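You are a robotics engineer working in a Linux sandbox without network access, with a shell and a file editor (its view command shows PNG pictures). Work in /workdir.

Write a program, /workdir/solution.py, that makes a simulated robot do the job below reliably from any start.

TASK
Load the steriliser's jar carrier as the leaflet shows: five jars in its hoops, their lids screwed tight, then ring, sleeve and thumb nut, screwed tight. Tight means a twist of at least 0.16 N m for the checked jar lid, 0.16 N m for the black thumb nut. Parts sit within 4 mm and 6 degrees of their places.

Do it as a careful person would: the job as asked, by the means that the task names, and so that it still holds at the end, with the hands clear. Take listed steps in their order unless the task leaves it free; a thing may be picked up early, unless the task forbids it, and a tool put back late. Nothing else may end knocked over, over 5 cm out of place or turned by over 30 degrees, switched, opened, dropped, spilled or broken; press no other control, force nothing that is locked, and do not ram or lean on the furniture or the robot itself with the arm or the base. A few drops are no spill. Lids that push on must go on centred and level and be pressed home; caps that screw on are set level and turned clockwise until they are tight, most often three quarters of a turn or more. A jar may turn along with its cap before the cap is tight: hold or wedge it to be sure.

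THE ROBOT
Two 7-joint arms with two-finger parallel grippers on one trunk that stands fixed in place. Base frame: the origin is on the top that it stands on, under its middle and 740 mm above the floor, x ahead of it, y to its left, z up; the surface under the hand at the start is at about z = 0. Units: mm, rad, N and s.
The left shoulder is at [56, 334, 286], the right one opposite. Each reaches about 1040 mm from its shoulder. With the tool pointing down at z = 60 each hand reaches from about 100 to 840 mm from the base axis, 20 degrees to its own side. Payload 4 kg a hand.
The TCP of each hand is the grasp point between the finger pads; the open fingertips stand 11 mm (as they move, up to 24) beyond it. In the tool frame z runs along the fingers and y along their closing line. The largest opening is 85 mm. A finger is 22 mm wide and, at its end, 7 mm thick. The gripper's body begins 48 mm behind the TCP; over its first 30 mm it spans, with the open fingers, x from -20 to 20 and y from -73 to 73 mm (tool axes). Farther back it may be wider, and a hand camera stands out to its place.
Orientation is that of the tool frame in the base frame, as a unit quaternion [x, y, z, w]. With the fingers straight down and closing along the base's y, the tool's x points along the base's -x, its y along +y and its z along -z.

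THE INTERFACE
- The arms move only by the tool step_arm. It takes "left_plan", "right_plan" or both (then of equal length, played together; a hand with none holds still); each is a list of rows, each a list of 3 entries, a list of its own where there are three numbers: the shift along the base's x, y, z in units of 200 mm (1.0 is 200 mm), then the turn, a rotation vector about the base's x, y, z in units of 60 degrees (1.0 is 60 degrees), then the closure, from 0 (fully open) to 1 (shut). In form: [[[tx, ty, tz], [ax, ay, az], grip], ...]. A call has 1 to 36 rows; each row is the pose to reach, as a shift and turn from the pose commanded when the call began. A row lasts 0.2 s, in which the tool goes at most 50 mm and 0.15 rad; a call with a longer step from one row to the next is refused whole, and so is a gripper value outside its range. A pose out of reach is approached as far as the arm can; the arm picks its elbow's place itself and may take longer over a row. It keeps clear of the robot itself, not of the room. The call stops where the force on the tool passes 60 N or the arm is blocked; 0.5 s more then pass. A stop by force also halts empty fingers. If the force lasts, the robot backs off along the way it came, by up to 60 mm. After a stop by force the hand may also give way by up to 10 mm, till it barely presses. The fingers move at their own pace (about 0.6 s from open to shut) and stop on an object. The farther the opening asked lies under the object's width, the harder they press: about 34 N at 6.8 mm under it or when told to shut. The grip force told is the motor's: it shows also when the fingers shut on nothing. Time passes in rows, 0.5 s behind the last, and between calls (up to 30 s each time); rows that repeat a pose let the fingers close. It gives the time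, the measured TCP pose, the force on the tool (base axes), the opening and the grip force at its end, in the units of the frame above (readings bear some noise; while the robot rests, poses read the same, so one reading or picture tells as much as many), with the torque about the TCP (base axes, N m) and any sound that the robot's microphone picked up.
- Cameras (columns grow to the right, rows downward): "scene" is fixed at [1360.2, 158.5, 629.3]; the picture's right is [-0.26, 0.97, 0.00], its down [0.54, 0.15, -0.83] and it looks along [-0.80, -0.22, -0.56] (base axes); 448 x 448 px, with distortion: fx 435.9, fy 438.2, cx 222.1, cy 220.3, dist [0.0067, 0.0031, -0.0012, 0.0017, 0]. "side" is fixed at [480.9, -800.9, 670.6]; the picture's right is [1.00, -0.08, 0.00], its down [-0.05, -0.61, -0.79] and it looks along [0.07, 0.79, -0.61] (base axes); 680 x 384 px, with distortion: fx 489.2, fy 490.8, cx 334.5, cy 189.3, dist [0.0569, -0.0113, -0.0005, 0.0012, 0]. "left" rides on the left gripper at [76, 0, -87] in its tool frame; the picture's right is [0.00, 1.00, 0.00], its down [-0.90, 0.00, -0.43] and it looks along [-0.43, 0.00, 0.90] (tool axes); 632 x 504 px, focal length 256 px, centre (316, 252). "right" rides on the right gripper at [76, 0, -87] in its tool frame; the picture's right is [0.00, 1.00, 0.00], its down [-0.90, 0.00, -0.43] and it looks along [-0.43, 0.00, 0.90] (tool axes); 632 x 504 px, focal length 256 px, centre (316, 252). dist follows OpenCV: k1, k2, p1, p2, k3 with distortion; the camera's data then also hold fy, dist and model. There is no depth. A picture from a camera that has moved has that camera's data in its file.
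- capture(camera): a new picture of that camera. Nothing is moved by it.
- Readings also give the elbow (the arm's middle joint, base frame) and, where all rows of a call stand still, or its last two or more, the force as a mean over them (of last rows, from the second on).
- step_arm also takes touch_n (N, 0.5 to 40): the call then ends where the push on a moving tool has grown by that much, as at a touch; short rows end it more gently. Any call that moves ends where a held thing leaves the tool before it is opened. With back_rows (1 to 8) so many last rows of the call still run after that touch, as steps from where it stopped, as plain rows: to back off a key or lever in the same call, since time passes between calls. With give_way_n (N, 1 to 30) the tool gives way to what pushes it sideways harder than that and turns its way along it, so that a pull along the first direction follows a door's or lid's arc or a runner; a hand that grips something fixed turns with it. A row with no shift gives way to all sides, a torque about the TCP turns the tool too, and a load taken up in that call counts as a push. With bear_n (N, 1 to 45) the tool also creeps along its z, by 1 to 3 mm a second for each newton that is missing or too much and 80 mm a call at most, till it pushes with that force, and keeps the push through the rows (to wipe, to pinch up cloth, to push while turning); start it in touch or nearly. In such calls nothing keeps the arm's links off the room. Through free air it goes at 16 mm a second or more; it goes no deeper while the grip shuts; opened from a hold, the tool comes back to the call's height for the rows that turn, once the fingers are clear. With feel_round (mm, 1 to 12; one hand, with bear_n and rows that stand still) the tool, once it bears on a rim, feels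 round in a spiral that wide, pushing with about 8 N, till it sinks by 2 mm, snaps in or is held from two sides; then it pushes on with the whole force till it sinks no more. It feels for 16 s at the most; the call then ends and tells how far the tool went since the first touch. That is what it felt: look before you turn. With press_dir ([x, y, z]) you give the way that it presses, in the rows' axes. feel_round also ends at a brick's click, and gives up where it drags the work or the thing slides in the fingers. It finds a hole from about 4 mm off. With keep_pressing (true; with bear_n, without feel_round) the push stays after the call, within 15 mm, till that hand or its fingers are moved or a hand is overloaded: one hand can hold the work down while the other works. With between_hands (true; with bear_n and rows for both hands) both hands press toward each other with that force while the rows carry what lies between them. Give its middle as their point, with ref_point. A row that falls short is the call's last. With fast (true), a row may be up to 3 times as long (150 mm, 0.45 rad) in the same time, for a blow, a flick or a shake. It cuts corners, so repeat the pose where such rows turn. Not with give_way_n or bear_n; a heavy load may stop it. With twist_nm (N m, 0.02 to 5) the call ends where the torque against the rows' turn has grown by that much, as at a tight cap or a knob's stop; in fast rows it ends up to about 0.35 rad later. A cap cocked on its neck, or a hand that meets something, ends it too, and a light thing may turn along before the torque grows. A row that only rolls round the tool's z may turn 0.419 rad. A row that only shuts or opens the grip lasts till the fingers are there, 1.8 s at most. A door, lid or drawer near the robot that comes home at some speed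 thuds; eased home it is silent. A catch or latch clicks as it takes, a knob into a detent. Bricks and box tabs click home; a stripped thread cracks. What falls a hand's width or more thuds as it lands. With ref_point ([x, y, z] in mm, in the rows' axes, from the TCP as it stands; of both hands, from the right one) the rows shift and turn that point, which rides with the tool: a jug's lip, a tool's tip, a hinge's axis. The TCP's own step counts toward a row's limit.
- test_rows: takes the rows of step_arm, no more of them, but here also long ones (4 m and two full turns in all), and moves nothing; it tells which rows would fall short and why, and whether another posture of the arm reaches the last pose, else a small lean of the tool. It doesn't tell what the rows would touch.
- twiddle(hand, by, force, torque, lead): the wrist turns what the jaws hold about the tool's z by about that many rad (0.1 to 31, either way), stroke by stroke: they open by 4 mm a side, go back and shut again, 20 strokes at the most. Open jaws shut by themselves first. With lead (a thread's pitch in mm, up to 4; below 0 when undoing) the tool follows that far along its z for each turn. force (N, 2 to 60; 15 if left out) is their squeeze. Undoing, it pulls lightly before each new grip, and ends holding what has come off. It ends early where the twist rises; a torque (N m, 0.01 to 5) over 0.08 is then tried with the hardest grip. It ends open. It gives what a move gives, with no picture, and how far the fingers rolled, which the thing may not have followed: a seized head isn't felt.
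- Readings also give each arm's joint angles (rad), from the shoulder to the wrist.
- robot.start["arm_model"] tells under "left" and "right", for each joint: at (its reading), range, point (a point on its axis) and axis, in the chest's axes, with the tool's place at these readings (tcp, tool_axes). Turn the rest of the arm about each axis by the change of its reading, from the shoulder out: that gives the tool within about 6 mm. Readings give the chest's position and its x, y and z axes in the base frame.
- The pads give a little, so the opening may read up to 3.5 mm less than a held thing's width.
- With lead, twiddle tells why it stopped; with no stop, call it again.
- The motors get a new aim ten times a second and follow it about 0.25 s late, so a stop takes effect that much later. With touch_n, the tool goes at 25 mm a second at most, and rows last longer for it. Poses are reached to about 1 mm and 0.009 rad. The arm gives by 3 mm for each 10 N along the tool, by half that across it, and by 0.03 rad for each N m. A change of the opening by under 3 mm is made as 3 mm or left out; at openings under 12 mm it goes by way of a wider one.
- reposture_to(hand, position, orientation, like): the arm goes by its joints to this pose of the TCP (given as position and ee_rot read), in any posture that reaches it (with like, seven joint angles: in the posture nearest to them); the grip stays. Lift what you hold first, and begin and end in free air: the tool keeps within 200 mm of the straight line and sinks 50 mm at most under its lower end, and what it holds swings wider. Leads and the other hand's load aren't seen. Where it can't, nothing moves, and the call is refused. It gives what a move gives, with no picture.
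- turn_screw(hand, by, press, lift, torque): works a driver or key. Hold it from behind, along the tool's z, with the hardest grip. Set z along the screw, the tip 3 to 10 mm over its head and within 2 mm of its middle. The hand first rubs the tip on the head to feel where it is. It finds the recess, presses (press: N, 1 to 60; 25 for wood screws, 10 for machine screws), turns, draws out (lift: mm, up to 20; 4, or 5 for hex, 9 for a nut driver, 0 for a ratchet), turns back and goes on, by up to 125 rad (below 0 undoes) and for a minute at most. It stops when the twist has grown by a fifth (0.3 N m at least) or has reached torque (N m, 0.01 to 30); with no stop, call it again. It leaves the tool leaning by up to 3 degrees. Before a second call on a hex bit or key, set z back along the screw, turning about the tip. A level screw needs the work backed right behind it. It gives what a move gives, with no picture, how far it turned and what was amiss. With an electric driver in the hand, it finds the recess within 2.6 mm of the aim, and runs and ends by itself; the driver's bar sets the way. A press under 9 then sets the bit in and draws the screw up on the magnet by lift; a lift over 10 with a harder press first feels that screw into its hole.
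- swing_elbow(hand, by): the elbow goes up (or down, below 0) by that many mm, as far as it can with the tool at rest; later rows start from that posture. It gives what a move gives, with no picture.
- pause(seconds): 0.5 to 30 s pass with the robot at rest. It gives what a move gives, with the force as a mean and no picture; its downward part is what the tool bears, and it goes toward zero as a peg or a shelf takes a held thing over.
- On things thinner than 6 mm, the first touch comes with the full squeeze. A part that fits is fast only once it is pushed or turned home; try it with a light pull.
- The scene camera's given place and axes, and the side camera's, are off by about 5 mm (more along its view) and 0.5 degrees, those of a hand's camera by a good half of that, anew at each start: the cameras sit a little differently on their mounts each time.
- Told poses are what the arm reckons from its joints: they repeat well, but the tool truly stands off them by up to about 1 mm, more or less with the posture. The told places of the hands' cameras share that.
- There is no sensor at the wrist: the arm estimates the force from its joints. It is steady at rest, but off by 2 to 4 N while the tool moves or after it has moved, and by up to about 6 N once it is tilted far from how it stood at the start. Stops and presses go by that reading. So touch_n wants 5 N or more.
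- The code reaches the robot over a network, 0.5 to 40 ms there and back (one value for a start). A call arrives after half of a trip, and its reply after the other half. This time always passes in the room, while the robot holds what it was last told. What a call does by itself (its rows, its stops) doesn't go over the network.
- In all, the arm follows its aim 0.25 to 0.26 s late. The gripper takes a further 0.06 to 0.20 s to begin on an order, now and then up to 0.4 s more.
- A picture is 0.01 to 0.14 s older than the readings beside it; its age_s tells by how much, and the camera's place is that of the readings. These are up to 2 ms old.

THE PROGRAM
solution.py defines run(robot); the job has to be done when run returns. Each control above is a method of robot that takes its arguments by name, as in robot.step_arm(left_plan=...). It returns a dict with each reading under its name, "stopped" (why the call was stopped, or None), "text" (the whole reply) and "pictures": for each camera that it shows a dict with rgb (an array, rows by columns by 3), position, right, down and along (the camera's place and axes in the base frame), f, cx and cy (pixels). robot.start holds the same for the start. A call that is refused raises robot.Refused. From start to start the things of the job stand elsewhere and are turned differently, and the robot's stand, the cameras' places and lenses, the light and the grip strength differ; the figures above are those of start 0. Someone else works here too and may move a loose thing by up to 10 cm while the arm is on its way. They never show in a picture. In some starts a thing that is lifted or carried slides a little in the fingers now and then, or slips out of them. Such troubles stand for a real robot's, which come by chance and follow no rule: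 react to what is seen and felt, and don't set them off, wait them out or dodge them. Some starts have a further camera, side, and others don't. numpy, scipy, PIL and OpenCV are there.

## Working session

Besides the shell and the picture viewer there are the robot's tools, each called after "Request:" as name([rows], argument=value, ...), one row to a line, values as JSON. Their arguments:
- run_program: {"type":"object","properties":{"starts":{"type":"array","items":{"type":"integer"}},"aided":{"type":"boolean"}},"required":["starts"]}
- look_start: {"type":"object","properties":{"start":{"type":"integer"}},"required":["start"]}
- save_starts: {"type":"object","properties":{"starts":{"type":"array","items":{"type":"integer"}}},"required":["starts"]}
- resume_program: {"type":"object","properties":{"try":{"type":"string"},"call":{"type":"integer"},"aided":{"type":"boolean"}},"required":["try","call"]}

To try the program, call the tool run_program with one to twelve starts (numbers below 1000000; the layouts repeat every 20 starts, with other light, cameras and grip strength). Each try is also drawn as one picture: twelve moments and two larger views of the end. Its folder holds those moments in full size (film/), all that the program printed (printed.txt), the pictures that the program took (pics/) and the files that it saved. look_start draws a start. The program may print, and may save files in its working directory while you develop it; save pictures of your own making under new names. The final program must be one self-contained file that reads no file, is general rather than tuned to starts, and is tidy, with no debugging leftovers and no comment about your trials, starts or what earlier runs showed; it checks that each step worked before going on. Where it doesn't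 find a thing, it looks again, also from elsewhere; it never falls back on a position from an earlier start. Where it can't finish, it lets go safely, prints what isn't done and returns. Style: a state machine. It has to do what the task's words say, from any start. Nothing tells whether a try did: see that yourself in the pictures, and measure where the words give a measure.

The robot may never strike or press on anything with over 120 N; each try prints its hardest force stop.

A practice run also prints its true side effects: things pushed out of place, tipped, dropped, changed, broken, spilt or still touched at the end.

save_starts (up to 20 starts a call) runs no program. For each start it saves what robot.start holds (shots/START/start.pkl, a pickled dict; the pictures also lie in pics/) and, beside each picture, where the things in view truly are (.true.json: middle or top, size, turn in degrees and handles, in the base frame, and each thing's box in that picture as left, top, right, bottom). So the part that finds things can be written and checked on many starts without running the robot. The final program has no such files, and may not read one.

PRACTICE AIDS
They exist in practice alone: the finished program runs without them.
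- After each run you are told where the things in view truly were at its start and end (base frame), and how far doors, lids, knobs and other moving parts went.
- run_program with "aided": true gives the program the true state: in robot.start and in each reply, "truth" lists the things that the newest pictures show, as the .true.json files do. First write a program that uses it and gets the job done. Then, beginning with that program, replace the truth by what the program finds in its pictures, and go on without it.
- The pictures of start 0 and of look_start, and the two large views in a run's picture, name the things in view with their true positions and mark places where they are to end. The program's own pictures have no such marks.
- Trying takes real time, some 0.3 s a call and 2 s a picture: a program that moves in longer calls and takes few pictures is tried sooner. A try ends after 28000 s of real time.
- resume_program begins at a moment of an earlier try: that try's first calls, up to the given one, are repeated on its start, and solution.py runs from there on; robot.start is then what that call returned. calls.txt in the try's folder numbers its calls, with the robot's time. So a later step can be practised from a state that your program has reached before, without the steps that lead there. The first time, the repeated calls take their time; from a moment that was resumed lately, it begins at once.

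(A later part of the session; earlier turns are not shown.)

```bash
cd /workdir; mkdir -p dev v; cat > dev/mont.py <<'E'
import sys, cv2, numpy as np
def mont(files, cols, scale=1.0, labels=None):
    ims=[]
    for i,f in enumerate(files):
        im=cv2.imread(f) if isinstance(f,str) else f.copy()
        if im is None: im=np.zeros((10,10,3),np.uint8)
        if scale!=1: im=cv2.resize(im,None,fx=scale,fy=scale,interpolation=cv2.INTER_AREA if scale<1 else cv2.INTER_CUBIC)
        if labels: cv2.putText(im,str(labels[i]),(4,16),0,0.55,(0,255,255),2)
        ims.append(im)
    h=max(i.shape[0] for i in ims); w=max(i.shape[1] for i in ims)
    rows=(len(ims)+cols-1)//cols
    out=np.zeros((rows*h,cols*w,3),np.uint8)
    for k,im in enumerate(ims):
        r,c=divmod(k,cols); out[r*h:r*h+im.shape[0],c*w:c*w+im.shape[1]]=im
    return out
E
python3 - <<'E'
import sys; sys.path.insert(0,'dev')
from mont import *
import cv2,json,os,pickle
for a in (0,10):
    cv2.imwrite(f'v/scene{a}.png',mont([f'shots/{i}/pics/000_scene.png' for i in range(a,a+10)],4,1,list(range(a,a+10))))
for i in range(20):
    T={}
    for c in ('scene','left','right','side'):
        f=f'shots/{i}/pics/000_{c}.true.json'
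        if os.path.exists(f):
            for t in json.load(open(f))['things']:
                T[(t['name'],tuple(t['centre']))]=t
    s=pickle.load(open(f'shots/{i}/start.pkl','rb'))
    print('==',i, s['left_position'], s['right_position'], s['chest position'], list(s['pictures']))
    for k,t in sorted(T.items()): print('   ',t['name'],t['centre'],t['size'],t['yaw'],t['tilt'],t['foot_top_z'])
E
```

```text
== 0 [396.0, 234.3, 339.4] [443.1, -123.4, 283.0] [0.1, -0.1, 286.1] ['scene', 'right', 'left', 'side']
    black thumb nut [705.0, 252.0, 11.0] [32.0, 32.0, 17.0] -80.0 24 [-5.0, 28.0]
    checked jar lid [555.0, -159.0, 17.0] [52.0, 52.0, 10.0] 45.0 0 [12.0, 23.0]
    checked jar lid [631.0, -111.0, 17.0] [52.0, 52.0, 10.0] -144.0 0 [12.0, 23.0]
    checked jar lid [685.0, 77.0, 17.0] [52.0, 52.0, 10.0] -48.0 0 [12.0, 23.0]
    checked jar lid [761.0, -11.0, 15.0] [52.0, 52.0, 10.0] -89.0 24 [-5.0, 35.0]
    checked jar lid [787.0, 316.0, 5.0] [52.0, 52.0, 10.0] -33.0 0 [0.0, 11.0]
    clamping ring [567.0, 196.0, 23.0] [146.0, 147.0, 22.0] 42.0 0 [12.0, 34.0]
    jar board [488.0, -35.0, 13.0] [690.0, 340.0, 26.0] 45.0 0 [0.0, 26.0]
    jar carrier [463.0, -11.0, 92.0] [206.0, 206.0, 159.0] 45.0 0 [12.0, 171.0]
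    leaflet [275.0, 186.0, 133.0] [420.0, 193.0, 265.0] 42.0 0 [0.0, 265.0]
    small rillettes jar [258.0, -248.0, 45.0] [54.0, 54.0, 66.0] -28.0 0 [12.0, 78.0]
    small rillettes jar [308.0, -127.0, 45.0] [54.0, 54.0, 66.0] 91.0 0 [12.0, 78.0]
    small rillettes jar [329.0, -309.0, 45.0] [54.0, 54.0, 66.0] -168.0 0 [12.0, 78.0]
    small rillettes jar [357.0, -207.0, 45.0] [54.0, 54.0, 66.0] 15.0 0 [12.0, 78.0]
    small rillettes jar [488.0, -219.0, 45.0] [54.0, 54.0, 66.0] 45.0 0 [12.0, 78.0]
    wooden sleeve [865.0, 90.0, 20.0] [20.0, 20.0, 40.0] 64.0 0 [0.0, 40.0]
== 1 [410.6, 206.7, 324.8] [361.7, -103.8, 359.8] [0.1, -0.1, 285.9] ['scene', 'right', 'left', 'side']
    black thumb nut [857.0, 294.0, 9.0] [32.0, 32.0, 17.0] -96.0 0 [0.0, 17.0]
    checked jar lid [366.0, -83.0, 17.0] [52.0, 52.0, 10.0] -168.0 0 [12.0, 23.0]
    checked jar lid [686.0, -28.0, 17.0] [52.0, 52.0, 10.0] 45.0 0 [12.0, 23.0]
    checked jar lid [752.0, 425.0, 5.0] [52.0, 52.0, 10.0] -11.0 0 [0.0, 11.0]
    checked jar lid [762.0, 23.0, 17.0] [52.0, 52.0, 10.0] 141.0 0 [12.0, 23.0]
    checked jar lid [856.0, 80.0, 14.0] [52.0, 52.0, 10.0] 140.0 21 [-1.0, 29.0]
    clamping ring [704.0, 181.0, 23.0] [146.0, 147.0, 22.0] 45.0 0 [12.0, 34.0]
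    jar board [559.0, 35.0, 13.0] [690.0, 340.0, 26.0] 45.0 0 [0.0, 26.0]
    jar carrier [534.0, 60.0, 92.0] [206.0, 206.0, 159.0] 45.0 0 [12.0, 171.0]
    leaflet [308.0, 216.0, 133.0] [420.0, 193.0, 265.0] 50.0 0 [0.0, 265.0]
    small rillettes jar [334.0, -170.0, 45.0] [54.0, 54.0, 66.0] 143.0 0 [12.0, 78.0]
    small rillettes jar [383.0, -267.0, 45.0] [54.0, 54.0, 66.0] 58.0 0 [12.0, 78.0]
    small rillettes jar [467.0, -120.0, 45.0] [54.0, 54.0, 66.0] 45.0 0 [12.0, 78.0]
    small rillettes jar [583.0, -131.0, 45.0] [54.0, 54.0, 66.0] -54.0 0 [12.0, 78.0]
    small rillettes jar [639.0, -74.0, 45.0] [54.0, 54.0, 66.0] 135.0 0 [12.0, 78.0]
    wooden sleeve [923.0, 128.0, 9.0] [20.0, 20.0, 40.0] -119.0 90 [-4.0, 22.0]
== 2 [406.6, 213.2, 308.5] [499.9, -213.4, 289.3] [-0.1, 0.1, 285.8] ['scene', 'right', 'left', 'side']
    black thumb nut [614.0, 359.0, 9.0] [32.0, 32.0, 17.0] 176.0 0 [0.0, 17.0]
    checked jar lid [650.0, -72.0, 17.0] [52.0, 52.0, 10.0] -16.0 0 [12.0, 23.0]
    checked jar lid [662.0, 173.0, 17.0] [52.0, 52.0, 10.0] 91.0 0 [12.0, 23.0]
    checked jar lid [664.0, 88.0, 17.0] [52.0, 52.0, 10.0] 91.0 0 [12.0, 23.0]
    checked jar lid [665.0, 3.0, 17.0] [52.0, 52.0, 10.0] 91.0 0 [12.0, 23.0]
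    checked jar lid [685.0, 346.0, 5.0] [52.0, 52.0, 10.0] 111.0 0 [0.0, 11.0]
    clamping ring [527.0, 161.0, 23.0] [146.0, 147.0, 22.0] 91.0 0 [12.0, 34.0]
    jar board [532.0, -45.0, 13.0] [690.0, 340.0, 26.0] 91.0 0 [0.0, 26.0]
    jar carrier [497.0, -46.0, 92.0] [206.0, 206.0, 159.0] 91.0 0 [12.0, 171.0]
    leaflet [211.0, 17.0, 133.0] [420.0, 193.0, 265.0] 82.0 0 [0.0, 265.0]
    small rillettes jar [501.0, -232.0, 45.0] [54.0, 54.0, 66.0] -100.0 0 [12.0, 78.0]
    small rillettes jar [541.0, -355.0, 45.0] [54.0, 54.0, 66.0] -153.0 0 [12.0, 78.0]
    small rillettes jar [672.0, -166.0, 45.0] [54.0, 54.0, 66.0] -97.0 0 [12.0, 78.0]
    small rillettes jar [687.0, -343.0, 45.0] [54.0, 54.0, 66.0] -146.0 0 [12.0, 78.0]
    small rillettes jar [698.0, -251.0, 45.0] [54.0, 54.0, 66.0] -104.0 0 [12.0, 78.0]
    wooden sleeve [451.0, 264.0, 32.0] [20.0, 20.0, 40.0] -75.0 0 [12.0, 52.0]
== 3 [422.7, 180.8, 339.3] [441.5, -128.3, 321.1] [-0.0, 0.1, 285.9] ['scene', 'right', 'left', 'side']
    black thumb nut [857.0, 235.0, 9.0] [32.0, 32.0, 17.0] 121.0 0 [0.0, 17.0]
    checked jar lid [592.0, -127.0, 17.0] [52.0, 52.0, 10.0] 44.0 0 [12.0, 23.0]
    checked jar lid [678.0, -84.0, 17.0] [52.0, 52.0, 10.0] -43.0 0 [12.0, 23.0]
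    checked jar lid [714.0, -8.0, 17.0] [52.0, 52.0, 10.0] 44.0 0 [12.0, 23.0]
    checked jar lid [751.0, 75.0, 17.0] [52.0, 52.0, 10.0] -10.0 0 [12.0, 23.0]
    checked jar lid [826.0, 137.0, 17.0] [52.0, 52.0, 10.0] 77.0 0 [12.0, 23.0]
    clamping ring [640.0, 185.0, 23.0] [146.0, 147.0, 22.0] 40.0 0 [12.0, 34.0]
    jar board [527.0, -2.0, 13.0] [690.0, 340.0, 26.0] 44.0 0 [0.0, 26.0]
    jar carrier [502.0, 23.0, 92.0] [206.0, 206.0, 159.0] 44.0 0 [12.0, 171.0]
    leaflet [324.0, 233.0, 133.0] [420.0, 193.0, 265.0] 40.0 0 [0.0, 265.0]
    small rillettes jar [339.0, -238.0, 45.0] [54.0, 54.0, 66.0] 98.0 0 [12.0, 78.0]
    small rillettes jar [408.0, -130.0, 45.0] [54.0, 54.0, 66.0] -45.0 0 [12.0, 78.0]
    small rillettes jar [412.0, -325.0, 45.0] [54.0, 54.0, 66.0] -163.0 0 [12.0, 78.0]
    small rillettes jar [456.0, -231.0, 45.0] [54.0, 54.0, 66.0] 47.0 0 [12.0, 78.0]
    small rillettes jar [524.0, -186.0, 45.0] [54.0, 54.0, 66.0] 44.0 0 [12.0, 78.0]
    wooden sleeve [731.0, 328.0, 20.0] [20.0, 20.0, 40.0] 69.0 0 [0.0, 40.0]
== 4 [429.2, 165.3, 285.2] [429.9, -163.3, 314.3] [-0.1, -0.1, 285.9] ['scene', 'right', 'left', 'side']
    black thumb nut [795.0, 96.0, 21.0] [32.0, 32.0, 17.0] 130.0 0 [12.0, 29.0]
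    checked jar lid [555.0, -159.0, 17.0] [52.0, 52.0, 10.0] 45.0 0 [12.0, 23.0]
    checked jar lid [615.0, -99.0, 17.0] [52.0, 52.0, 10.0] 45.0 0 [12.0, 23.0]
    checked jar lid [680.0, 308.0, 5.0] [52.0, 52.0, 10.0] 138.0 0 [0.0, 11.0]
    checked jar lid [681.0, -66.0, 17.0] [52.0, 52.0, 10.0] -122.0 0 [12.0, 23.0]
    checked jar lid [752.0, 8.0, 17.0] [52.0, 52.0, 10.0] -33.0 0 [12.0, 23.0]
    clamping ring [633.0, 110.0, 23.0] [146.0, 147.0, 22.0] 45.0 0 [12.0, 34.0]
    jar board [488.0, -35.0, 13.0] [690.0, 340.0, 26.0] 45.0 0 [0.0, 26.0]
    jar carrier [463.0, -11.0, 92.0] [206.0, 206.0, 159.0] 45.0 0 [12.0, 171.0]
    leaflet [242.0, 193.0, 133.0] [420.0, 193.0, 265.0] 44.0 0 [0.0, 265.0]
    small rillettes jar [274.0, -228.0, 45.0] [54.0, 54.0, 66.0] -51.0 0 [12.0, 78.0]
    small rillettes jar [281.0, -128.0, 45.0] [54.0, 54.0, 66.0] 136.0 0 [12.0, 78.0]
    small rillettes jar [331.0, -325.0, 45.0] [54.0, 54.0, 66.0] 69.0 0 [12.0, 78.0]
    small rillettes jar [413.0, -284.0, 45.0] [54.0, 54.0, 66.0] -54.0 0 [12.0, 78.0]
    small rillettes jar [489.0, -201.0, 45.0] [54.0, 54.0, 66.0] 34.0 0 [12.0, 78.0]
    wooden sleeve [779.0, 206.0, 20.0] [20.0, 20.0, 40.0] 64.0 0 [0.0, 40.0]
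== 5 [429.1, 164.7, 265.5] [486.6, -243.0, 317.1] [-0.0, 0.1, 285.6] ['scene', 'right', 'left', 'side']
    black thumb nut [819.0, 110.0, 9.0] [32.0, 32.0, 17.0] 12.0 0 [0.0, 17.0]
    checked jar lid [554.0, -203.0, 17.0] [52.0, 52.0, 10.0] 125.0 0 [12.0, 23.0]
    checked jar lid [584.0, -134.0, 17.0] [52.0, 52.0, 10.0] 46.0 0 [12.0, 23.0]
    checked jar lid [643.0, -73.0, 17.0] [52.0, 52.0, 10.0] 46.0 0 [12.0, 23.0]
    checked jar lid [703.0, -13.0, 17.0] [52.0, 52.0, 10.0] 46.0 0 [12.0, 23.0]
    checked jar lid [762.0, 48.0, 17.0] [52.0, 52.0, 10.0] 46.0 0 [12.0, 23.0]
    clamping ring [600.0, 75.0, 23.0] [146.0, 147.0, 22.0] 46.0 0 [12.0, 34.0]
    jar board [456.0, -72.0, 13.0] [690.0, 340.0, 26.0] 46.0 0 [0.0, 26.0]
    jar carrier [431.0, -47.0, 92.0] [206.0, 206.0, 159.0] 46.0 0 [12.0, 171.0]
    leaflet [247.0, 192.0, 133.0] [420.0, 193.0, 265.0] 52.0 0 [0.0, 265.0]
    small rillettes jar [246.0, -332.0, 45.0] [54.0, 54.0, 66.0] 107.0 0 [12.0, 78.0]
    small rillettes jar [253.0, -162.0, 45.0] [54.0, 54.0, 66.0] -73.0 0 [12.0, 78.0]
    small rillettes jar [314.0, -392.0, 45.0] [54.0, 54.0, 66.0] 50.0 0 [12.0, 78.0]
    small rillettes jar [356.0, -232.0, 45.0] [54.0, 54.0, 66.0] 24.0 0 [12.0, 78.0]
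    small rillettes jar [398.0, -316.0, 45.0] [54.0, 54.0, 66.0] 46.0 0 [12.0, 78.0]
    wooden sleeve [677.0, 218.0, 20.0] [20.0, 20.0, 40.0] 78.0 0 [0.0, 40.0]
== 6 [444.7, 118.0, 295.1] [397.4, -230.5, 359.6] [-0.0, -0.0, 286.0] ['scene', 'right', 'left', 'side']
    black thumb nut [492.0, 247.0, 9.0] [32.0, 32.0, 17.0] -13.0 0 [0.0, 17.0]
    checked jar lid [480.0, -310.0, 17.0] [52.0, 52.0, 10.0] 21.0 0 [12.0, 23.0]
    checked jar lid [562.0, 231.0, 13.0] [52.0, 52.0, 10.0] -179.0 17 [0.0, 26.0]
    checked jar lid [655.0, 0.0, 17.0] [52.0, 52.0, 10.0] 90.0 0 [12.0, 23.0]
    checked jar lid [655.0, 85.0, 17.0] [52.0, 52.0, 10.0] 90.0 0 [12.0, 23.0]
    checked jar lid [669.0, -187.0, 17.0] [52.0, 52.0, 10.0] 9.0 0 [12.0, 23.0]
    clamping ring [505.0, 102.0, 23.0] [146.0, 147.0, 22.0] 92.0 0 [12.0, 34.0]
    jar board [520.0, -130.0, 13.0] [690.0, 340.0, 26.0] 90.0 0 [0.0, 26.0]
    jar carrier [485.0, -130.0, 92.0] [206.0, 206.0, 159.0] 90.0 0 [12.0, 171.0]
    leaflet [185.0, -43.0, 133.0] [420.0, 193.0, 265.0] 94.0 0 [0.0, 265.0]
    small rillettes jar [565.0, -305.0, 45.0] [54.0, 54.0, 66.0] 90.0 0 [12.0, 78.0]
    small rillettes jar [571.0, -453.0, 45.0] [54.0, 54.0, 66.0] 121.0 0 [12.0, 78.0]
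    small rillettes jar [650.0, -345.0, 45.0] [54.0, 54.0, 66.0] 90.0 0 [12.0, 78.0]
    small rillettes jar [650.0, -260.0, 45.0] [54.0, 54.0, 66.0] 90.0 0 [12.0, 78.0]
    small rillettes jar [676.0, -428.0, 45.0] [54.0, 54.0, 66.0] -108.0 0 [12.0, 78.0]
    wooden sleeve [669.0, 261.0, 20.0] [20.0, 20.0, 40.0] -5.0 0 [0.0, 40.0]
== 7 [437.5, 141.8, 278.4] [486.2, -242.5, 281.6] [-0.0, 0.1, 285.9] ['scene', 'right', 'left', 'side']
    black thumb nut [813.0, 169.0, 9.0] [32.0, 32.0, 17.0] 6.0 0 [0.0, 17.0]
    checked jar lid [528.0, 168.0, 17.0] [52.0, 52.0, 10.0] -132.0 0 [12.0, 23.0]
    checked jar lid [555.0, -159.0, 17.0] [52.0, 52.0, 10.0] 45.0 0 [12.0, 23.0]
    checked jar lid [615.0, -99.0, 17.0] [52.0, 52.0, 10.0] 45.0 0 [12.0, 23.0]
    checked jar lid [668.0, 248.0, 17.0] [52.0, 52.0, 10.0] -156.0 0 [12.0, 23.0]
    checked jar lid [675.0, -39.0, 17.0] [52.0, 52.0, 10.0] 45.0 0 [12.0, 23.0]
    clamping ring [633.0, 110.0, 23.0] [146.0, 147.0, 22.0] 45.0 0 [12.0, 34.0]
    jar board [488.0, -35.0, 13.0] [690.0, 340.0, 26.0] 45.0 0 [0.0, 26.0]
    jar carrier [463.0, -10.0, 92.0] [206.0, 206.0, 159.0] 45.0 0 [12.0, 171.0]
    leaflet [266.0, 196.0, 133.0] [420.0, 193.0, 265.0] 44.0 0 [0.0, 265.0]
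    small rillettes jar [267.0, -211.0, 45.0] [54.0, 54.0, 66.0] 147.0 0 [12.0, 78.0]
    small rillettes jar [312.0, -135.0, 45.0] [54.0, 54.0, 66.0] -13.0 0 [12.0, 78.0]
    small rillettes jar [343.0, -364.0, 45.0] [54.0, 54.0, 66.0] 73.0 0 [12.0, 78.0]
    small rillettes jar [412.0, -249.0, 45.0] [54.0, 54.0, 66.0] -69.0 0 [12.0, 78.0]
    small rillettes jar [505.0, -215.0, 45.0] [54.0, 54.0, 66.0] -145.0 0 [12.0, 78.0]
    wooden sleeve [761.0, 223.0, 20.0] [20.0, 20.0, 40.0] -63.0 0 [0.0, 40.0]
== 8 [442.6, 125.0, 278.3] [483.0, -249.8, 311.6] [-0.1, 0.2, 285.8] ['scene', 'right', 'left', 'side']
    black thumb nut [686.0, 245.0, 21.0] [32.0, 32.0, 17.0] -14.0 0 [12.0, 29.0]
    checked jar lid [319.0, -112.0, 17.0] [52.0, 52.0, 10.0] -50.0 0 [12.0, 23.0]
    checked jar lid [615.0, -99.0, 17.0] [52.0, 52.0, 10.0] 45.0 0 [12.0, 23.0]
    checked jar lid [698.0, -50.0, 17.0] [52.0, 52.0, 10.0] 36.0 0 [12.0, 23.0]
    checked jar lid [792.0, 58.0, 17.0] [52.0, 52.0, 10.0] -144.0 0 [12.0, 23.0]
    checked jar lid [821.0, 143.0, 13.0] [52.0, 52.0, 10.0] 65.0 17 [-2.0, 28.0]
    clamping ring [633.0, 110.0, 23.0] [146.0, 147.0, 22.0] 45.0 0 [12.0, 34.0]
    jar board [488.0, -35.0, 13.0] [690.0, 340.0, 26.0] 45.0 0 [0.0, 26.0]
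    jar carrier [463.0, -10.0, 92.0] [206.0, 206.0, 159.0] 45.0 0 [12.0, 171.0]
    leaflet [323.0, 213.0, 133.0] [420.0, 193.0, 265.0] 45.0 0 [0.0, 265.0]
    small rillettes jar [245.0, -208.0, 45.0] [54.0, 54.0, 66.0] 86.0 0 [12.0, 78.0]
    small rillettes jar [270.0, -303.0, 45.0] [54.0, 54.0, 66.0] -120.0 0 [12.0, 78.0]
    small rillettes jar [287.0, -395.0, 27.0] [54.0, 54.0, 66.0] -49.0 90 [-4.0, 58.0]
    small rillettes jar [397.0, -229.0, 45.0] [54.0, 54.0, 66.0] -108.0 0 [12.0, 78.0]
    small rillettes jar [526.0, -233.0, 45.0] [54.0, 54.0, 66.0] -131.0 0 [12.0, 78.0]
    wooden sleeve [764.0, 256.0, 20.0] [20.0, 20.0, 40.0] 96.0 0 [0.0, 40.0]
== 9 [421.2, 184.7, 281.6] [481.9, -253.2, 294.2] [-0.1, -0.1, 285.7] ['scene', 'right', 'left', 'side']
    black thumb nut [354.0, 289.0, 9.0] [32.0, 32.0, 17.0] 57.0 0 [0.0, 17.0]
    checked jar lid [414.0, 230.0, 17.0] [52.0, 52.0, 10.0] 135.0 0 [12.0, 23.0]
    checked jar lid [474.0, 170.0, 17.0] [52.0, 52.0, 10.0] 135.0 0 [12.0, 23.0]
    checked jar lid [567.0, 136.0, 15.0] [52.0, 52.0, 10.0] 163.0 23 [-4.0, 33.0]
    checked jar lid [617.0, 64.0, 17.0] [52.0, 52.0, 10.0] 126.0 0 [12.0, 23.0]
    checked jar lid [654.0, -11.0, 17.0] [52.0, 52.0, 10.0] 135.0 0 [12.0, 23.0]
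    clamping ring [305.0, 64.0, 23.0] [146.0, 147.0, 22.0] -131.0 0 [12.0, 34.0]
    jar board [530.0, -78.0, 13.0] [690.0, 340.0, 26.0] 135.0 0 [0.0, 26.0]
    jar carrier [506.0, -103.0, 92.0] [206.0, 206.0, 159.0] 135.0 0 [12.0, 171.0]
    leaflet [281.0, -245.0, 133.0] [420.0, 193.0, 265.0] 135.0 0 [0.0, 265.0]
    small rillettes jar [602.0, -262.0, 45.0] [54.0, 54.0, 66.0] 121.0 0 [12.0, 78.0]
    small rillettes jar [735.0, -173.0, 45.0] [54.0, 54.0, 66.0] 48.0 0 [12.0, 78.0]
    small rillettes jar [770.0, -285.0, 45.0] [54.0, 54.0, 66.0] -99.0 0 [12.0, 78.0]
    small rillettes jar [796.0, -119.0, 45.0] [54.0, 54.0, 66.0] 42.0 0 [12.0, 78.0]
    small rillettes jar [837.0, -195.0, 45.0] [54.0, 54.0, 66.0] 89.0 0 [12.0, 78.0]
    wooden sleeve [250.0, 166.0, 20.0] [20.0, 20.0, 40.0] -157.0 0 [0.0, 40.0]
== 10 [410.6, 206.7, 302.3] [428.9, -164.9, 269.3] [-0.0, 0.1, 285.7] ['scene', 'right', 'left', 'side']
    black thumb nut [675.0, 261.0, 21.0] [32.0, 32.0, 17.0] 63.0 0 [12.0, 29.0]
    checked jar lid [555.0, -159.0, 17.0] [52.0, 52.0, 10.0] 45.0 0 [12.0, 23.0]
    checked jar lid [615.0, -99.0, 17.0] [52.0, 52.0, 10.0] 45.0 0 [12.0, 23.0]
    checked jar lid [712.0, -62.0, 15.0] [52.0, 52.0, 10.0] -47.0 22 [0.0, 30.0]
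    checked jar lid [762.0, 28.0, 17.0] [52.0, 52.0, 10.0] 178.0 0 [12.0, 23.0]
    checked jar lid [839.0, 246.0, 5.0] [52.0, 52.0, 10.0] 90.0 0 [0.0, 11.0]
    clamping ring [611.0, 148.0, 23.0] [146.0, 147.0, 22.0] -48.0 0 [12.0, 34.0]
    jar board [488.0, -35.0, 13.0] [690.0, 340.0, 26.0] 45.0 0 [0.0, 26.0]
    jar carrier [463.0, -10.0, 92.0] [206.0, 206.0, 159.0] 45.0 0 [12.0, 171.0]
    leaflet [286.0, 215.0, 133.0] [420.0, 193.0, 265.0] 46.0 0 [0.0, 265.0]
    small rillettes jar [214.0, -329.0, 27.0] [54.0, 54.0, 66.0] -44.0 90 [-4.0, 58.0]
    small rillettes jar [294.0, -138.0, 45.0] [54.0, 54.0, 66.0] -79.0 0 [12.0, 78.0]
    small rillettes jar [359.0, -269.0, 45.0] [54.0, 54.0, 66.0] 112.0 0 [12.0, 78.0]
    small rillettes jar [394.0, -362.0, 45.0] [54.0, 54.0, 66.0] 107.0 0 [12.0, 78.0]
    small rillettes jar [514.0, -225.0, 45.0] [54.0, 54.0, 66.0] 141.0 0 [12.0, 78.0]
    wooden sleeve [753.0, 236.0, 9.0] [20.0, 20.0, 40.0] -46.0 90 [-4.0, 22.0]
== 11 [430.4, 162.1, 269.7] [429.8, -163.5, 314.7] [0.1, -0.1, 285.8] ['scene', 'right', 'left', 'side']
    black thumb nut [817.0, 140.0, 11.0] [32.0, 32.0, 17.0] 85.0 21 [-5.0, 27.0]
    checked jar lid [555.0, -159.0, 17.0] [52.0, 52.0, 10.0] 45.0 0 [12.0, 23.0]
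    checked jar lid [615.0, -99.0, 17.0] [52.0, 52.0, 10.0] 45.0 0 [12.0, 23.0]
    checked jar lid [716.0, 315.0, 5.0] [52.0, 52.0, 10.0] 135.0 0 [0.0, 11.0]
    checked jar lid [736.0, -42.0, 14.0] [52.0, 52.0, 10.0] 147.0 20 [-2.0, 29.0]
    checked jar lid [780.0, 32.0, 17.0] [52.0, 52.0, 10.0] 135.0 0 [12.0, 23.0]
    clamping ring [633.0, 110.0, 23.0] [146.0, 147.0, 22.0] 45.0 0 [12.0, 34.0]
    jar board [488.0, -35.0, 13.0] [690.0, 340.0, 26.0] 45.0 0 [0.0, 26.0]
    jar carrier [463.0, -11.0, 92.0] [206.0, 206.0, 159.0] 45.0 0 [12.0, 171.0]
    leaflet [252.0, 195.0, 133.0] [420.0, 193.0, 265.0] 43.0 0 [0.0, 265.0]
    small rillettes jar [250.0, -264.0, 45.0] [54.0, 54.0, 66.0] 92.0 0 [12.0, 78.0]
    small rillettes jar [291.0, -132.0, 45.0] [54.0, 54.0, 66.0] 130.0 0 [12.0, 78.0]
    small rillettes jar [318.0, -216.0, 45.0] [54.0, 54.0, 66.0] 142.0 0 [12.0, 78.0]
    small rillettes jar [410.0, -294.0, 45.0] [54.0, 54.0, 66.0] 120.0 0 [12.0, 78.0]
    small rillettes jar [488.0, -219.0, 45.0] [54.0, 54.0, 66.0] 45.0 0 [12.0, 78.0]
    wooden sleeve [745.0, 246.0, 20.0] [20.0, 20.0, 40.0] 137.0 0 [0.0, 40.0]
== 12 [418.8, 189.3, 355.5] [481.5, -251.3, 338.5] [-0.0, -0.0, 285.8] ['scene', 'right', 'left', 'side']
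    black thumb nut [682.0, 197.0, 21.0] [32.0, 32.0, 17.0] -17.0 0 [12.0, 29.0]
    checked jar lid [612.0, 301.0, 5.0] [52.0, 52.0, 10.0] -134.0 0 [0.0, 11.0]
    checked jar lid [622.0, 94.0, 17.0] [52.0, 52.0, 10.0] 77.0 0 [12.0, 23.0]
    checked jar lid [655.0, 0.0, 17.0] [52.0, 52.0, 10.0] 90.0 0 [12.0, 23.0]
    checked jar lid [672.0, -170.0, 17.0] [52.0, 52.0, 10.0] -66.0 0 [12.0, 23.0]
    checked jar lid [697.0, -75.0, 15.0] [52.0, 52.0, 10.0] 7.0 23 [-1.0, 31.0]
    clamping ring [450.0, 139.0, 23.0] [146.0, 147.0, 22.0] 84.0 0 [12.0, 34.0]
    jar board [520.0, -130.0, 13.0] [690.0, 340.0, 26.0] 90.0 0 [0.0, 26.0]
    jar carrier [485.0, -130.0, 92.0] [206.0, 206.0, 159.0] 90.0 0 [12.0, 171.0]
    leaflet [208.0, -2.0, 133.0] [420.0, 193.0, 265.0] 96.0 0 [0.0, 265.0]
    small rillettes jar [478.0, -415.0, 45.0] [54.0, 54.0, 66.0] -53.0 0 [12.0, 78.0]
    small rillettes jar [528.0, -314.0, 45.0] [54.0, 54.0, 66.0] 91.0 0 [12.0, 78.0]
    small rillettes jar [580.0, -457.0, 45.0] [54.0, 54.0, 66.0] 60.0 0 [12.0, 78.0]
    small rillettes jar [650.0, -345.0, 45.0] [54.0, 54.0, 66.0] 90.0 0 [12.0, 78.0]
    small rillettes jar [678.0, -254.0, 45.0] [54.0, 54.0, 66.0] 85.0 0 [12.0, 78.0]
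    wooden sleeve [609.0, 236.0, 20.0] [20.0, 20.0, 40.0] 75.0 0 [0.0, 40.0]
== 13 [426.6, 172.3, 285.2] [426.2, -172.9, 363.7] [0.1, -0.1, 285.9] ['scene', 'right', 'left', 'side']
    black thumb nut [450.0, 298.0, 21.0] [32.0, 32.0, 17.0] -174.0 0 [12.0, 29.0]
    checked jar lid [655.0, 100.0, 17.0] [52.0, 52.0, 10.0] 90.0 0 [12.0, 23.0]
    checked jar lid [655.0, 185.0, 17.0] [52.0, 52.0, 10.0] 90.0 0 [12.0, 23.0]
    checked jar lid [678.0, 265.0, 17.0] [52.0, 52.0, 10.0] 87.0 0 [12.0, 23.0]
    checked jar lid [679.0, 23.0, 17.0] [52.0, 52.0, 10.0] -133.0 0 [12.0, 23.0]
    checked jar lid [698.0, -143.0, 15.0] [52.0, 52.0, 10.0] 155.0 22 [-3.0, 32.0]
    clamping ring [520.0, 176.0, 23.0] [146.0, 147.0, 22.0] 90.0 0 [12.0, 34.0]
    jar board [520.0, -30.0, 13.0] [690.0, 340.0, 26.0] 90.0 0 [0.0, 26.0]
    jar carrier [485.0, -30.0, 92.0] [206.0, 206.0, 159.0] 90.0 0 [12.0, 171.0]
    leaflet [190.0, 10.0, 133.0] [420.0, 193.0, 265.0] 93.0 0 [0.0, 265.0]
    small rillettes jar [468.0, -202.0, 45.0] [54.0, 54.0, 66.0] -148.0 0 [12.0, 78.0]
    small rillettes jar [513.0, -299.0, 45.0] [54.0, 54.0, 66.0] -41.0 0 [12.0, 78.0]
    small rillettes jar [566.0, -198.0, 45.0] [54.0, 54.0, 66.0] -126.0 0 [12.0, 78.0]
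    small rillettes jar [614.0, -341.0, 45.0] [54.0, 54.0, 66.0] 112.0 0 [12.0, 78.0]
    small rillettes jar [649.0, -230.0, 45.0] [54.0, 54.0, 66.0] -90.0 0 [12.0, 78.0]
    wooden sleeve [548.0, 306.0, 32.0] [20.0, 20.0, 40.0] -169.0 0 [12.0, 52.0]
== 14 [429.8, 162.3, 335.3] [491.6, -231.2, 294.0] [-0.1, 0.1, 285.7] ['scene', 'right', 'left', 'side']
    black thumb nut [842.0, 188.0, 9.0] [32.0, 32.0, 17.0] -166.0 0 [0.0, 17.0]
    checked jar lid [555.0, -159.0, 17.0] [52.0, 52.0, 10.0] 45.0 0 [12.0, 23.0]
    checked jar lid [615.0, -99.0, 17.0] [52.0, 52.0, 10.0] 45.0 0 [12.0, 23.0]
    checked jar lid [692.0, -65.0, 17.0] [52.0, 52.0, 10.0] 126.0 0 [12.0, 23.0]
    checked jar lid [695.0, 321.0, 5.0] [52.0, 52.0, 10.0] -134.0 0 [0.0, 11.0]
    checked jar lid [735.0, 22.0, 17.0] [52.0, 52.0, 10.0] 45.0 0 [12.0, 23.0]
    clamping ring [633.0, 110.0, 23.0] [146.0, 147.0, 22.0] 45.0 0 [12.0, 34.0]
    jar board [488.0, -35.0, 13.0] [690.0, 340.0, 26.0] 45.0 0 [0.0, 26.0]
    jar carrier [463.0, -10.0, 92.0] [206.0, 206.0, 159.0] 45.0 0 [12.0, 171.0]
    leaflet [259.0, 225.0, 133.0] [420.0, 193.0, 265.0] 53.0 0 [0.0, 265.0]
    small rillettes jar [267.0, -258.0, 45.0] [54.0, 54.0, 66.0] -125.0 0 [12.0, 78.0]
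    small rillettes jar [290.0, -154.0, 45.0] [54.0, 54.0, 66.0] -124.0 0 [12.0, 78.0]
    small rillettes jar [316.0, -313.0, 45.0] [54.0, 54.0, 66.0] 142.0 0 [12.0, 78.0]
    small rillettes jar [354.0, -384.0, 45.0] [54.0, 54.0, 66.0] -47.0 0 [12.0, 78.0]
    small rillettes jar [356.0, -107.0, 45.0] [54.0, 54.0, 66.0] 45.0 0 [12.0, 78.0]
    wooden sleeve [771.0, 194.0, 20.0] [20.0, 20.0, 40.0] 40.0 0 [0.0, 40.0]
== 15 [421.9, 183.1, 316.1] [477.2, -260.2, 335.8] [-0.0, 0.0, 285.8] ['scene', 'right', 'left', 'side']
    black thumb nut [614.0, 202.0, 21.0] [32.0, 32.0, 17.0] -167.0 0 [12.0, 29.0]
    checked jar lid [396.0, 91.0, 17.0] [52.0, 52.0, 10.0] 18.0 0 [12.0, 23.0]
    checked jar lid [461.0, 281.0, 5.0] [52.0, 52.0, 10.0] -173.0 0 [0.0, 11.0]
    checked jar lid [660.0, 77.0, 17.0] [52.0, 52.0, 10.0] 94.0 0 [12.0, 23.0]
    checked jar lid [695.0, -149.0, 17.0] [52.0, 52.0, 10.0] 78.0 28 [-3.0, 36.0]
    checked jar lid [695.0, -44.0, 16.0] [52.0, 52.0, 10.0] 135.0 27 [-5.0, 38.0]
    clamping ring [521.0, 83.0, 23.0] [146.0, 147.0, 22.0] 90.0 0 [12.0, 34.0]
    jar board [522.0, -123.0, 13.0] [690.0, 340.0, 26.0] 90.0 0 [0.0, 26.0]
    jar carrier [487.0, -123.0, 92.0] [206.0, 206.0, 159.0] 90.0 0 [12.0, 171.0]
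    leaflet [221.0, -43.0, 133.0] [420.0, 193.0, 265.0] 89.0 0 [0.0, 265.0]
    small rillettes jar [461.0, -337.0, 45.0] [54.0, 54.0, 66.0] -103.0 0 [12.0, 78.0]
    small rillettes jar [489.0, -424.0, 45.0] [54.0, 54.0, 66.0] 16.0 0 [12.0, 78.0]
    small rillettes jar [552.0, -287.0, 45.0] [54.0, 54.0, 66.0] -173.0 0 [12.0, 78.0]
    small rillettes jar [590.0, -361.0, 45.0] [54.0, 54.0, 66.0] 91.0 0 [12.0, 78.0]
    small rillettes jar [677.0, -294.0, 45.0] [54.0, 54.0, 66.0] -117.0 0 [12.0, 78.0]
    wooden sleeve [693.0, 254.0, 20.0] [20.0, 20.0, 40.0] -131.0 0 [0.0, 40.0]
== 16 [398.9, 227.8, 290.2] [447.2, -106.1, 278.4] [0.2, 0.3, 285.8] ['scene', 'right', 'left', 'side']
    black thumb nut [823.0, 84.0, 21.0] [32.0, 32.0, 17.0] 73.0 0 [12.0, 29.0]
    checked jar lid [555.0, -159.0, 17.0] [52.0, 52.0, 10.0] 45.0 0 [12.0, 23.0]
    checked jar lid [583.0, -92.0, 17.0] [52.0, 52.0, 10.0] 135.0 0 [12.0, 23.0]
    checked jar lid [691.0, 108.0, 17.0] [52.0, 52.0, 10.0] 34.0 0 [12.0, 23.0]
    checked jar lid [735.0, 22.0, 17.0] [52.0, 52.0, 10.0] 45.0 0 [12.0, 23.0]
    checked jar lid [756.0, 303.0, 5.0] [52.0, 52.0, 10.0] -94.0 0 [0.0, 11.0]
    clamping ring [598.0, 223.0, 23.0] [146.0, 147.0, 22.0] 141.0 0 [12.0, 34.0]
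    jar board [488.0, -35.0, 13.0] [690.0, 340.0, 26.0] 45.0 0 [0.0, 26.0]
    jar carrier [463.0, -10.0, 92.0] [206.0, 206.0, 159.0] 45.0 0 [12.0, 171.0]
    leaflet [293.0, 232.0, 133.0] [420.0, 193.0, 265.0] 45.0 0 [0.0, 265.0]
    small rillettes jar [258.0, -370.0, 27.0] [54.0, 54.0, 66.0] -41.0 90 [-4.0, 58.0]
    small rillettes jar [297.0, -212.0, 45.0] [54.0, 54.0, 66.0] -152.0 0 [12.0, 78.0]
    small rillettes jar [318.0, -108.0, 45.0] [54.0, 54.0, 66.0] -95.0 0 [12.0, 78.0]
    small rillettes jar [395.0, -159.0, 45.0] [54.0, 54.0, 66.0] 35.0 0 [12.0, 78.0]
    small rillettes jar [469.0, -290.0, 45.0] [54.0, 54.0, 66.0] -46.0 0 [12.0, 78.0]
    wooden sleeve [798.0, 179.0, 20.0] [20.0, 20.0, 40.0] 109.0 0 [0.0, 40.0]
== 17 [402.9, 221.0, 288.6] [492.9, -228.6, 309.7] [0.1, -0.0, 285.8] ['scene', 'right', 'left', 'side']
    black thumb nut [739.0, 306.0, 9.0] [32.0, 32.0, 17.0] 167.0 0 [0.0, 17.0]
    checked jar lid [590.0, -124.0, 17.0] [52.0, 52.0, 10.0] 45.0 0 [12.0, 23.0]
    checked jar lid [656.0, -76.0, 17.0] [52.0, 52.0, 10.0] 126.0 0 [12.0, 23.0]
    checked jar lid [716.0, -20.0, 17.0] [52.0, 52.0, 10.0] 75.0 0 [12.0, 23.0]
    checked jar lid [771.0, 57.0, 17.0] [52.0, 52.0, 10.0] 45.0 0 [12.0, 23.0]
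    checked jar lid [871.0, 224.0, 5.0] [52.0, 52.0, 10.0] 154.0 0 [0.0, 11.0]
    clamping ring [669.0, 146.0, 23.0] [146.0, 147.0, 22.0] 45.0 0 [12.0, 34.0]
    jar board [523.0, 0.0, 13.0] [690.0, 340.0, 26.0] 45.0 0 [0.0, 26.0]
    jar carrier [522.0, 23.0, 92.0] [206.0, 206.0, 159.0] -137.0 0 [12.0, 171.0]
    leaflet [253.0, 207.0, 133.0] [420.0, 193.0, 265.0] 58.0 0 [0.0, 265.0]
    small rillettes jar [304.0, -349.0, 27.0] [54.0, 54.0, 66.0] 136.0 90 [-4.0, 58.0]
    small rillettes jar [310.0, -120.0, 45.0] [54.0, 54.0, 66.0] -105.0 0 [12.0, 78.0]
    small rillettes jar [397.0, -177.0, 45.0] [54.0, 54.0, 66.0] -147.0 0 [12.0, 78.0]
    small rillettes jar [457.0, -298.0, 45.0] [54.0, 54.0, 66.0] 53.0 0 [12.0, 78.0]
    small rillettes jar [523.0, -184.0, 45.0] [54.0, 54.0, 66.0] 45.0 0 [12.0, 78.0]
    wooden sleeve [800.0, 253.0, 20.0] [20.0, 20.0, 40.0] -41.0 0 [0.0, 40.0]
== 18 [500.1, 213.5, 272.9] [427.4, -167.3, 272.7] [-0.1, 0.0, 285.9] ['scene', 'right', 'left', 'side']
    black thumb nut [800.0, 166.0, 9.0] [32.0, 32.0, 17.0] 132.0 0 [0.0, 17.0]
    checked jar lid [520.0, -124.0, 17.0] [52.0, 52.0, 10.0] 45.0 0 [12.0, 23.0]
    checked jar lid [580.0, -63.0, 17.0] [52.0, 52.0, 10.0] 45.0 0 [12.0, 23.0]
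    checked jar lid [640.0, -3.0, 17.0] [52.0, 52.0, 10.0] 45.0 0 [12.0, 23.0]
    checked jar lid [728.0, 37.0, 17.0] [52.0, 52.0, 10.0] -27.0 0 [12.0, 23.0]
    checked jar lid [760.0, 117.0, 17.0] [52.0, 52.0, 10.0] 45.0 0 [12.0, 23.0]
    clamping ring [619.0, 173.0, 23.0] [146.0, 147.0, 22.0] -33.0 0 [12.0, 34.0]
    jar board [453.0, 0.0, 13.0] [690.0, 340.0, 26.0] 45.0 0 [0.0, 26.0]
    jar carrier [428.0, 25.0, 92.0] [206.0, 206.0, 159.0] 45.0 0 [12.0, 171.0]
    leaflet [212.0, 181.0, 133.0] [420.0, 193.0, 265.0] 42.0 0 [0.0, 265.0]
    small rillettes jar [172.0, -291.0, 27.0] [54.0, 54.0, 66.0] -45.0 90 [-4.0, 58.0]
    small rillettes jar [244.0, -362.0, 27.0] [54.0, 54.0, 66.0] 140.0 90 [-10.0, 63.0]
    small rillettes jar [279.0, -201.0, 45.0] [54.0, 54.0, 66.0] 100.0 0 [12.0, 78.0]
    small rillettes jar [304.0, -78.0, 45.0] [54.0, 54.0, 66.0] -38.0 0 [12.0, 78.0]
    small rillettes jar [444.0, -215.0, 45.0] [54.0, 54.0, 66.0] 1.0 0 [12.0, 78.0]
    wooden sleeve [718.0, 251.0, 20.0] [20.0, 20.0, 40.0] -55.0 0 [0.0, 40.0]
== 19 [425.1, 176.5, 348.3] [433.0, -154.2, 340.2] [0.2, -0.0, 285.7] ['scene', 'right', 'left', 'side']
    black thumb nut [745.0, 248.0, 9.0] [32.0, 32.0, 17.0] 113.0 0 [0.0, 17.0]
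    checked jar lid [555.0, -159.0, 17.0] [52.0, 52.0, 10.0] 45.0 0 [12.0, 23.0]
    checked jar lid [615.0, -99.0, 17.0] [52.0, 52.0, 10.0] 45.0 0 [12.0, 23.0]
    checked jar lid [670.0, 26.0, 17.0] [52.0, 52.0, 10.0] -166.0 0 [12.0, 23.0]
    checked jar lid [700.0, -74.0, 15.0] [52.0, 52.0, 10.0] -12.0 22 [-4.0, 33.0]
    checked jar lid [854.0, 88.0, 12.0] [52.0, 52.0, 10.0] -162.0 16 [-2.0, 26.0]
    clamping ring [564.0, 186.0, 23.0] [146.0, 147.0, 22.0] 123.0 0 [12.0, 34.0]
    jar board [488.0, -35.0, 13.0] [690.0, 340.0, 26.0] 45.0 0 [0.0, 26.0]
    jar carrier [463.0, -10.0, 92.0] [206.0, 206.0, 159.0] 45.0 0 [12.0, 171.0]
    leaflet [250.0, 206.0, 133.0] [420.0, 193.0, 265.0] 35.0 0 [0.0, 265.0]
    small rillettes jar [296.0, -202.0, 45.0] [54.0, 54.0, 66.0] 39.0 0 [12.0, 78.0]
    small rillettes jar [299.0, -326.0, 45.0] [54.0, 54.0, 66.0] 14.0 0 [12.0, 78.0]
    small rillettes jar [330.0, -88.0, 45.0] [54.0, 54.0, 66.0] -122.0 0 [12.0, 78.0]
    small rillettes jar [442.0, -298.0, 45.0] [54.0, 54.0, 66.0] -69.0 0 [12.0, 78.0]
    small rillettes jar [488.0, -219.0, 45.0] [54.0, 54.0, 66.0] 45.0 0 [12.0, 78.0]
    wooden sleeve [805.0, 211.0, 20.0] [20.0, 20.0, 40.0] -27.0 0 [0.0, 40.0]
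```

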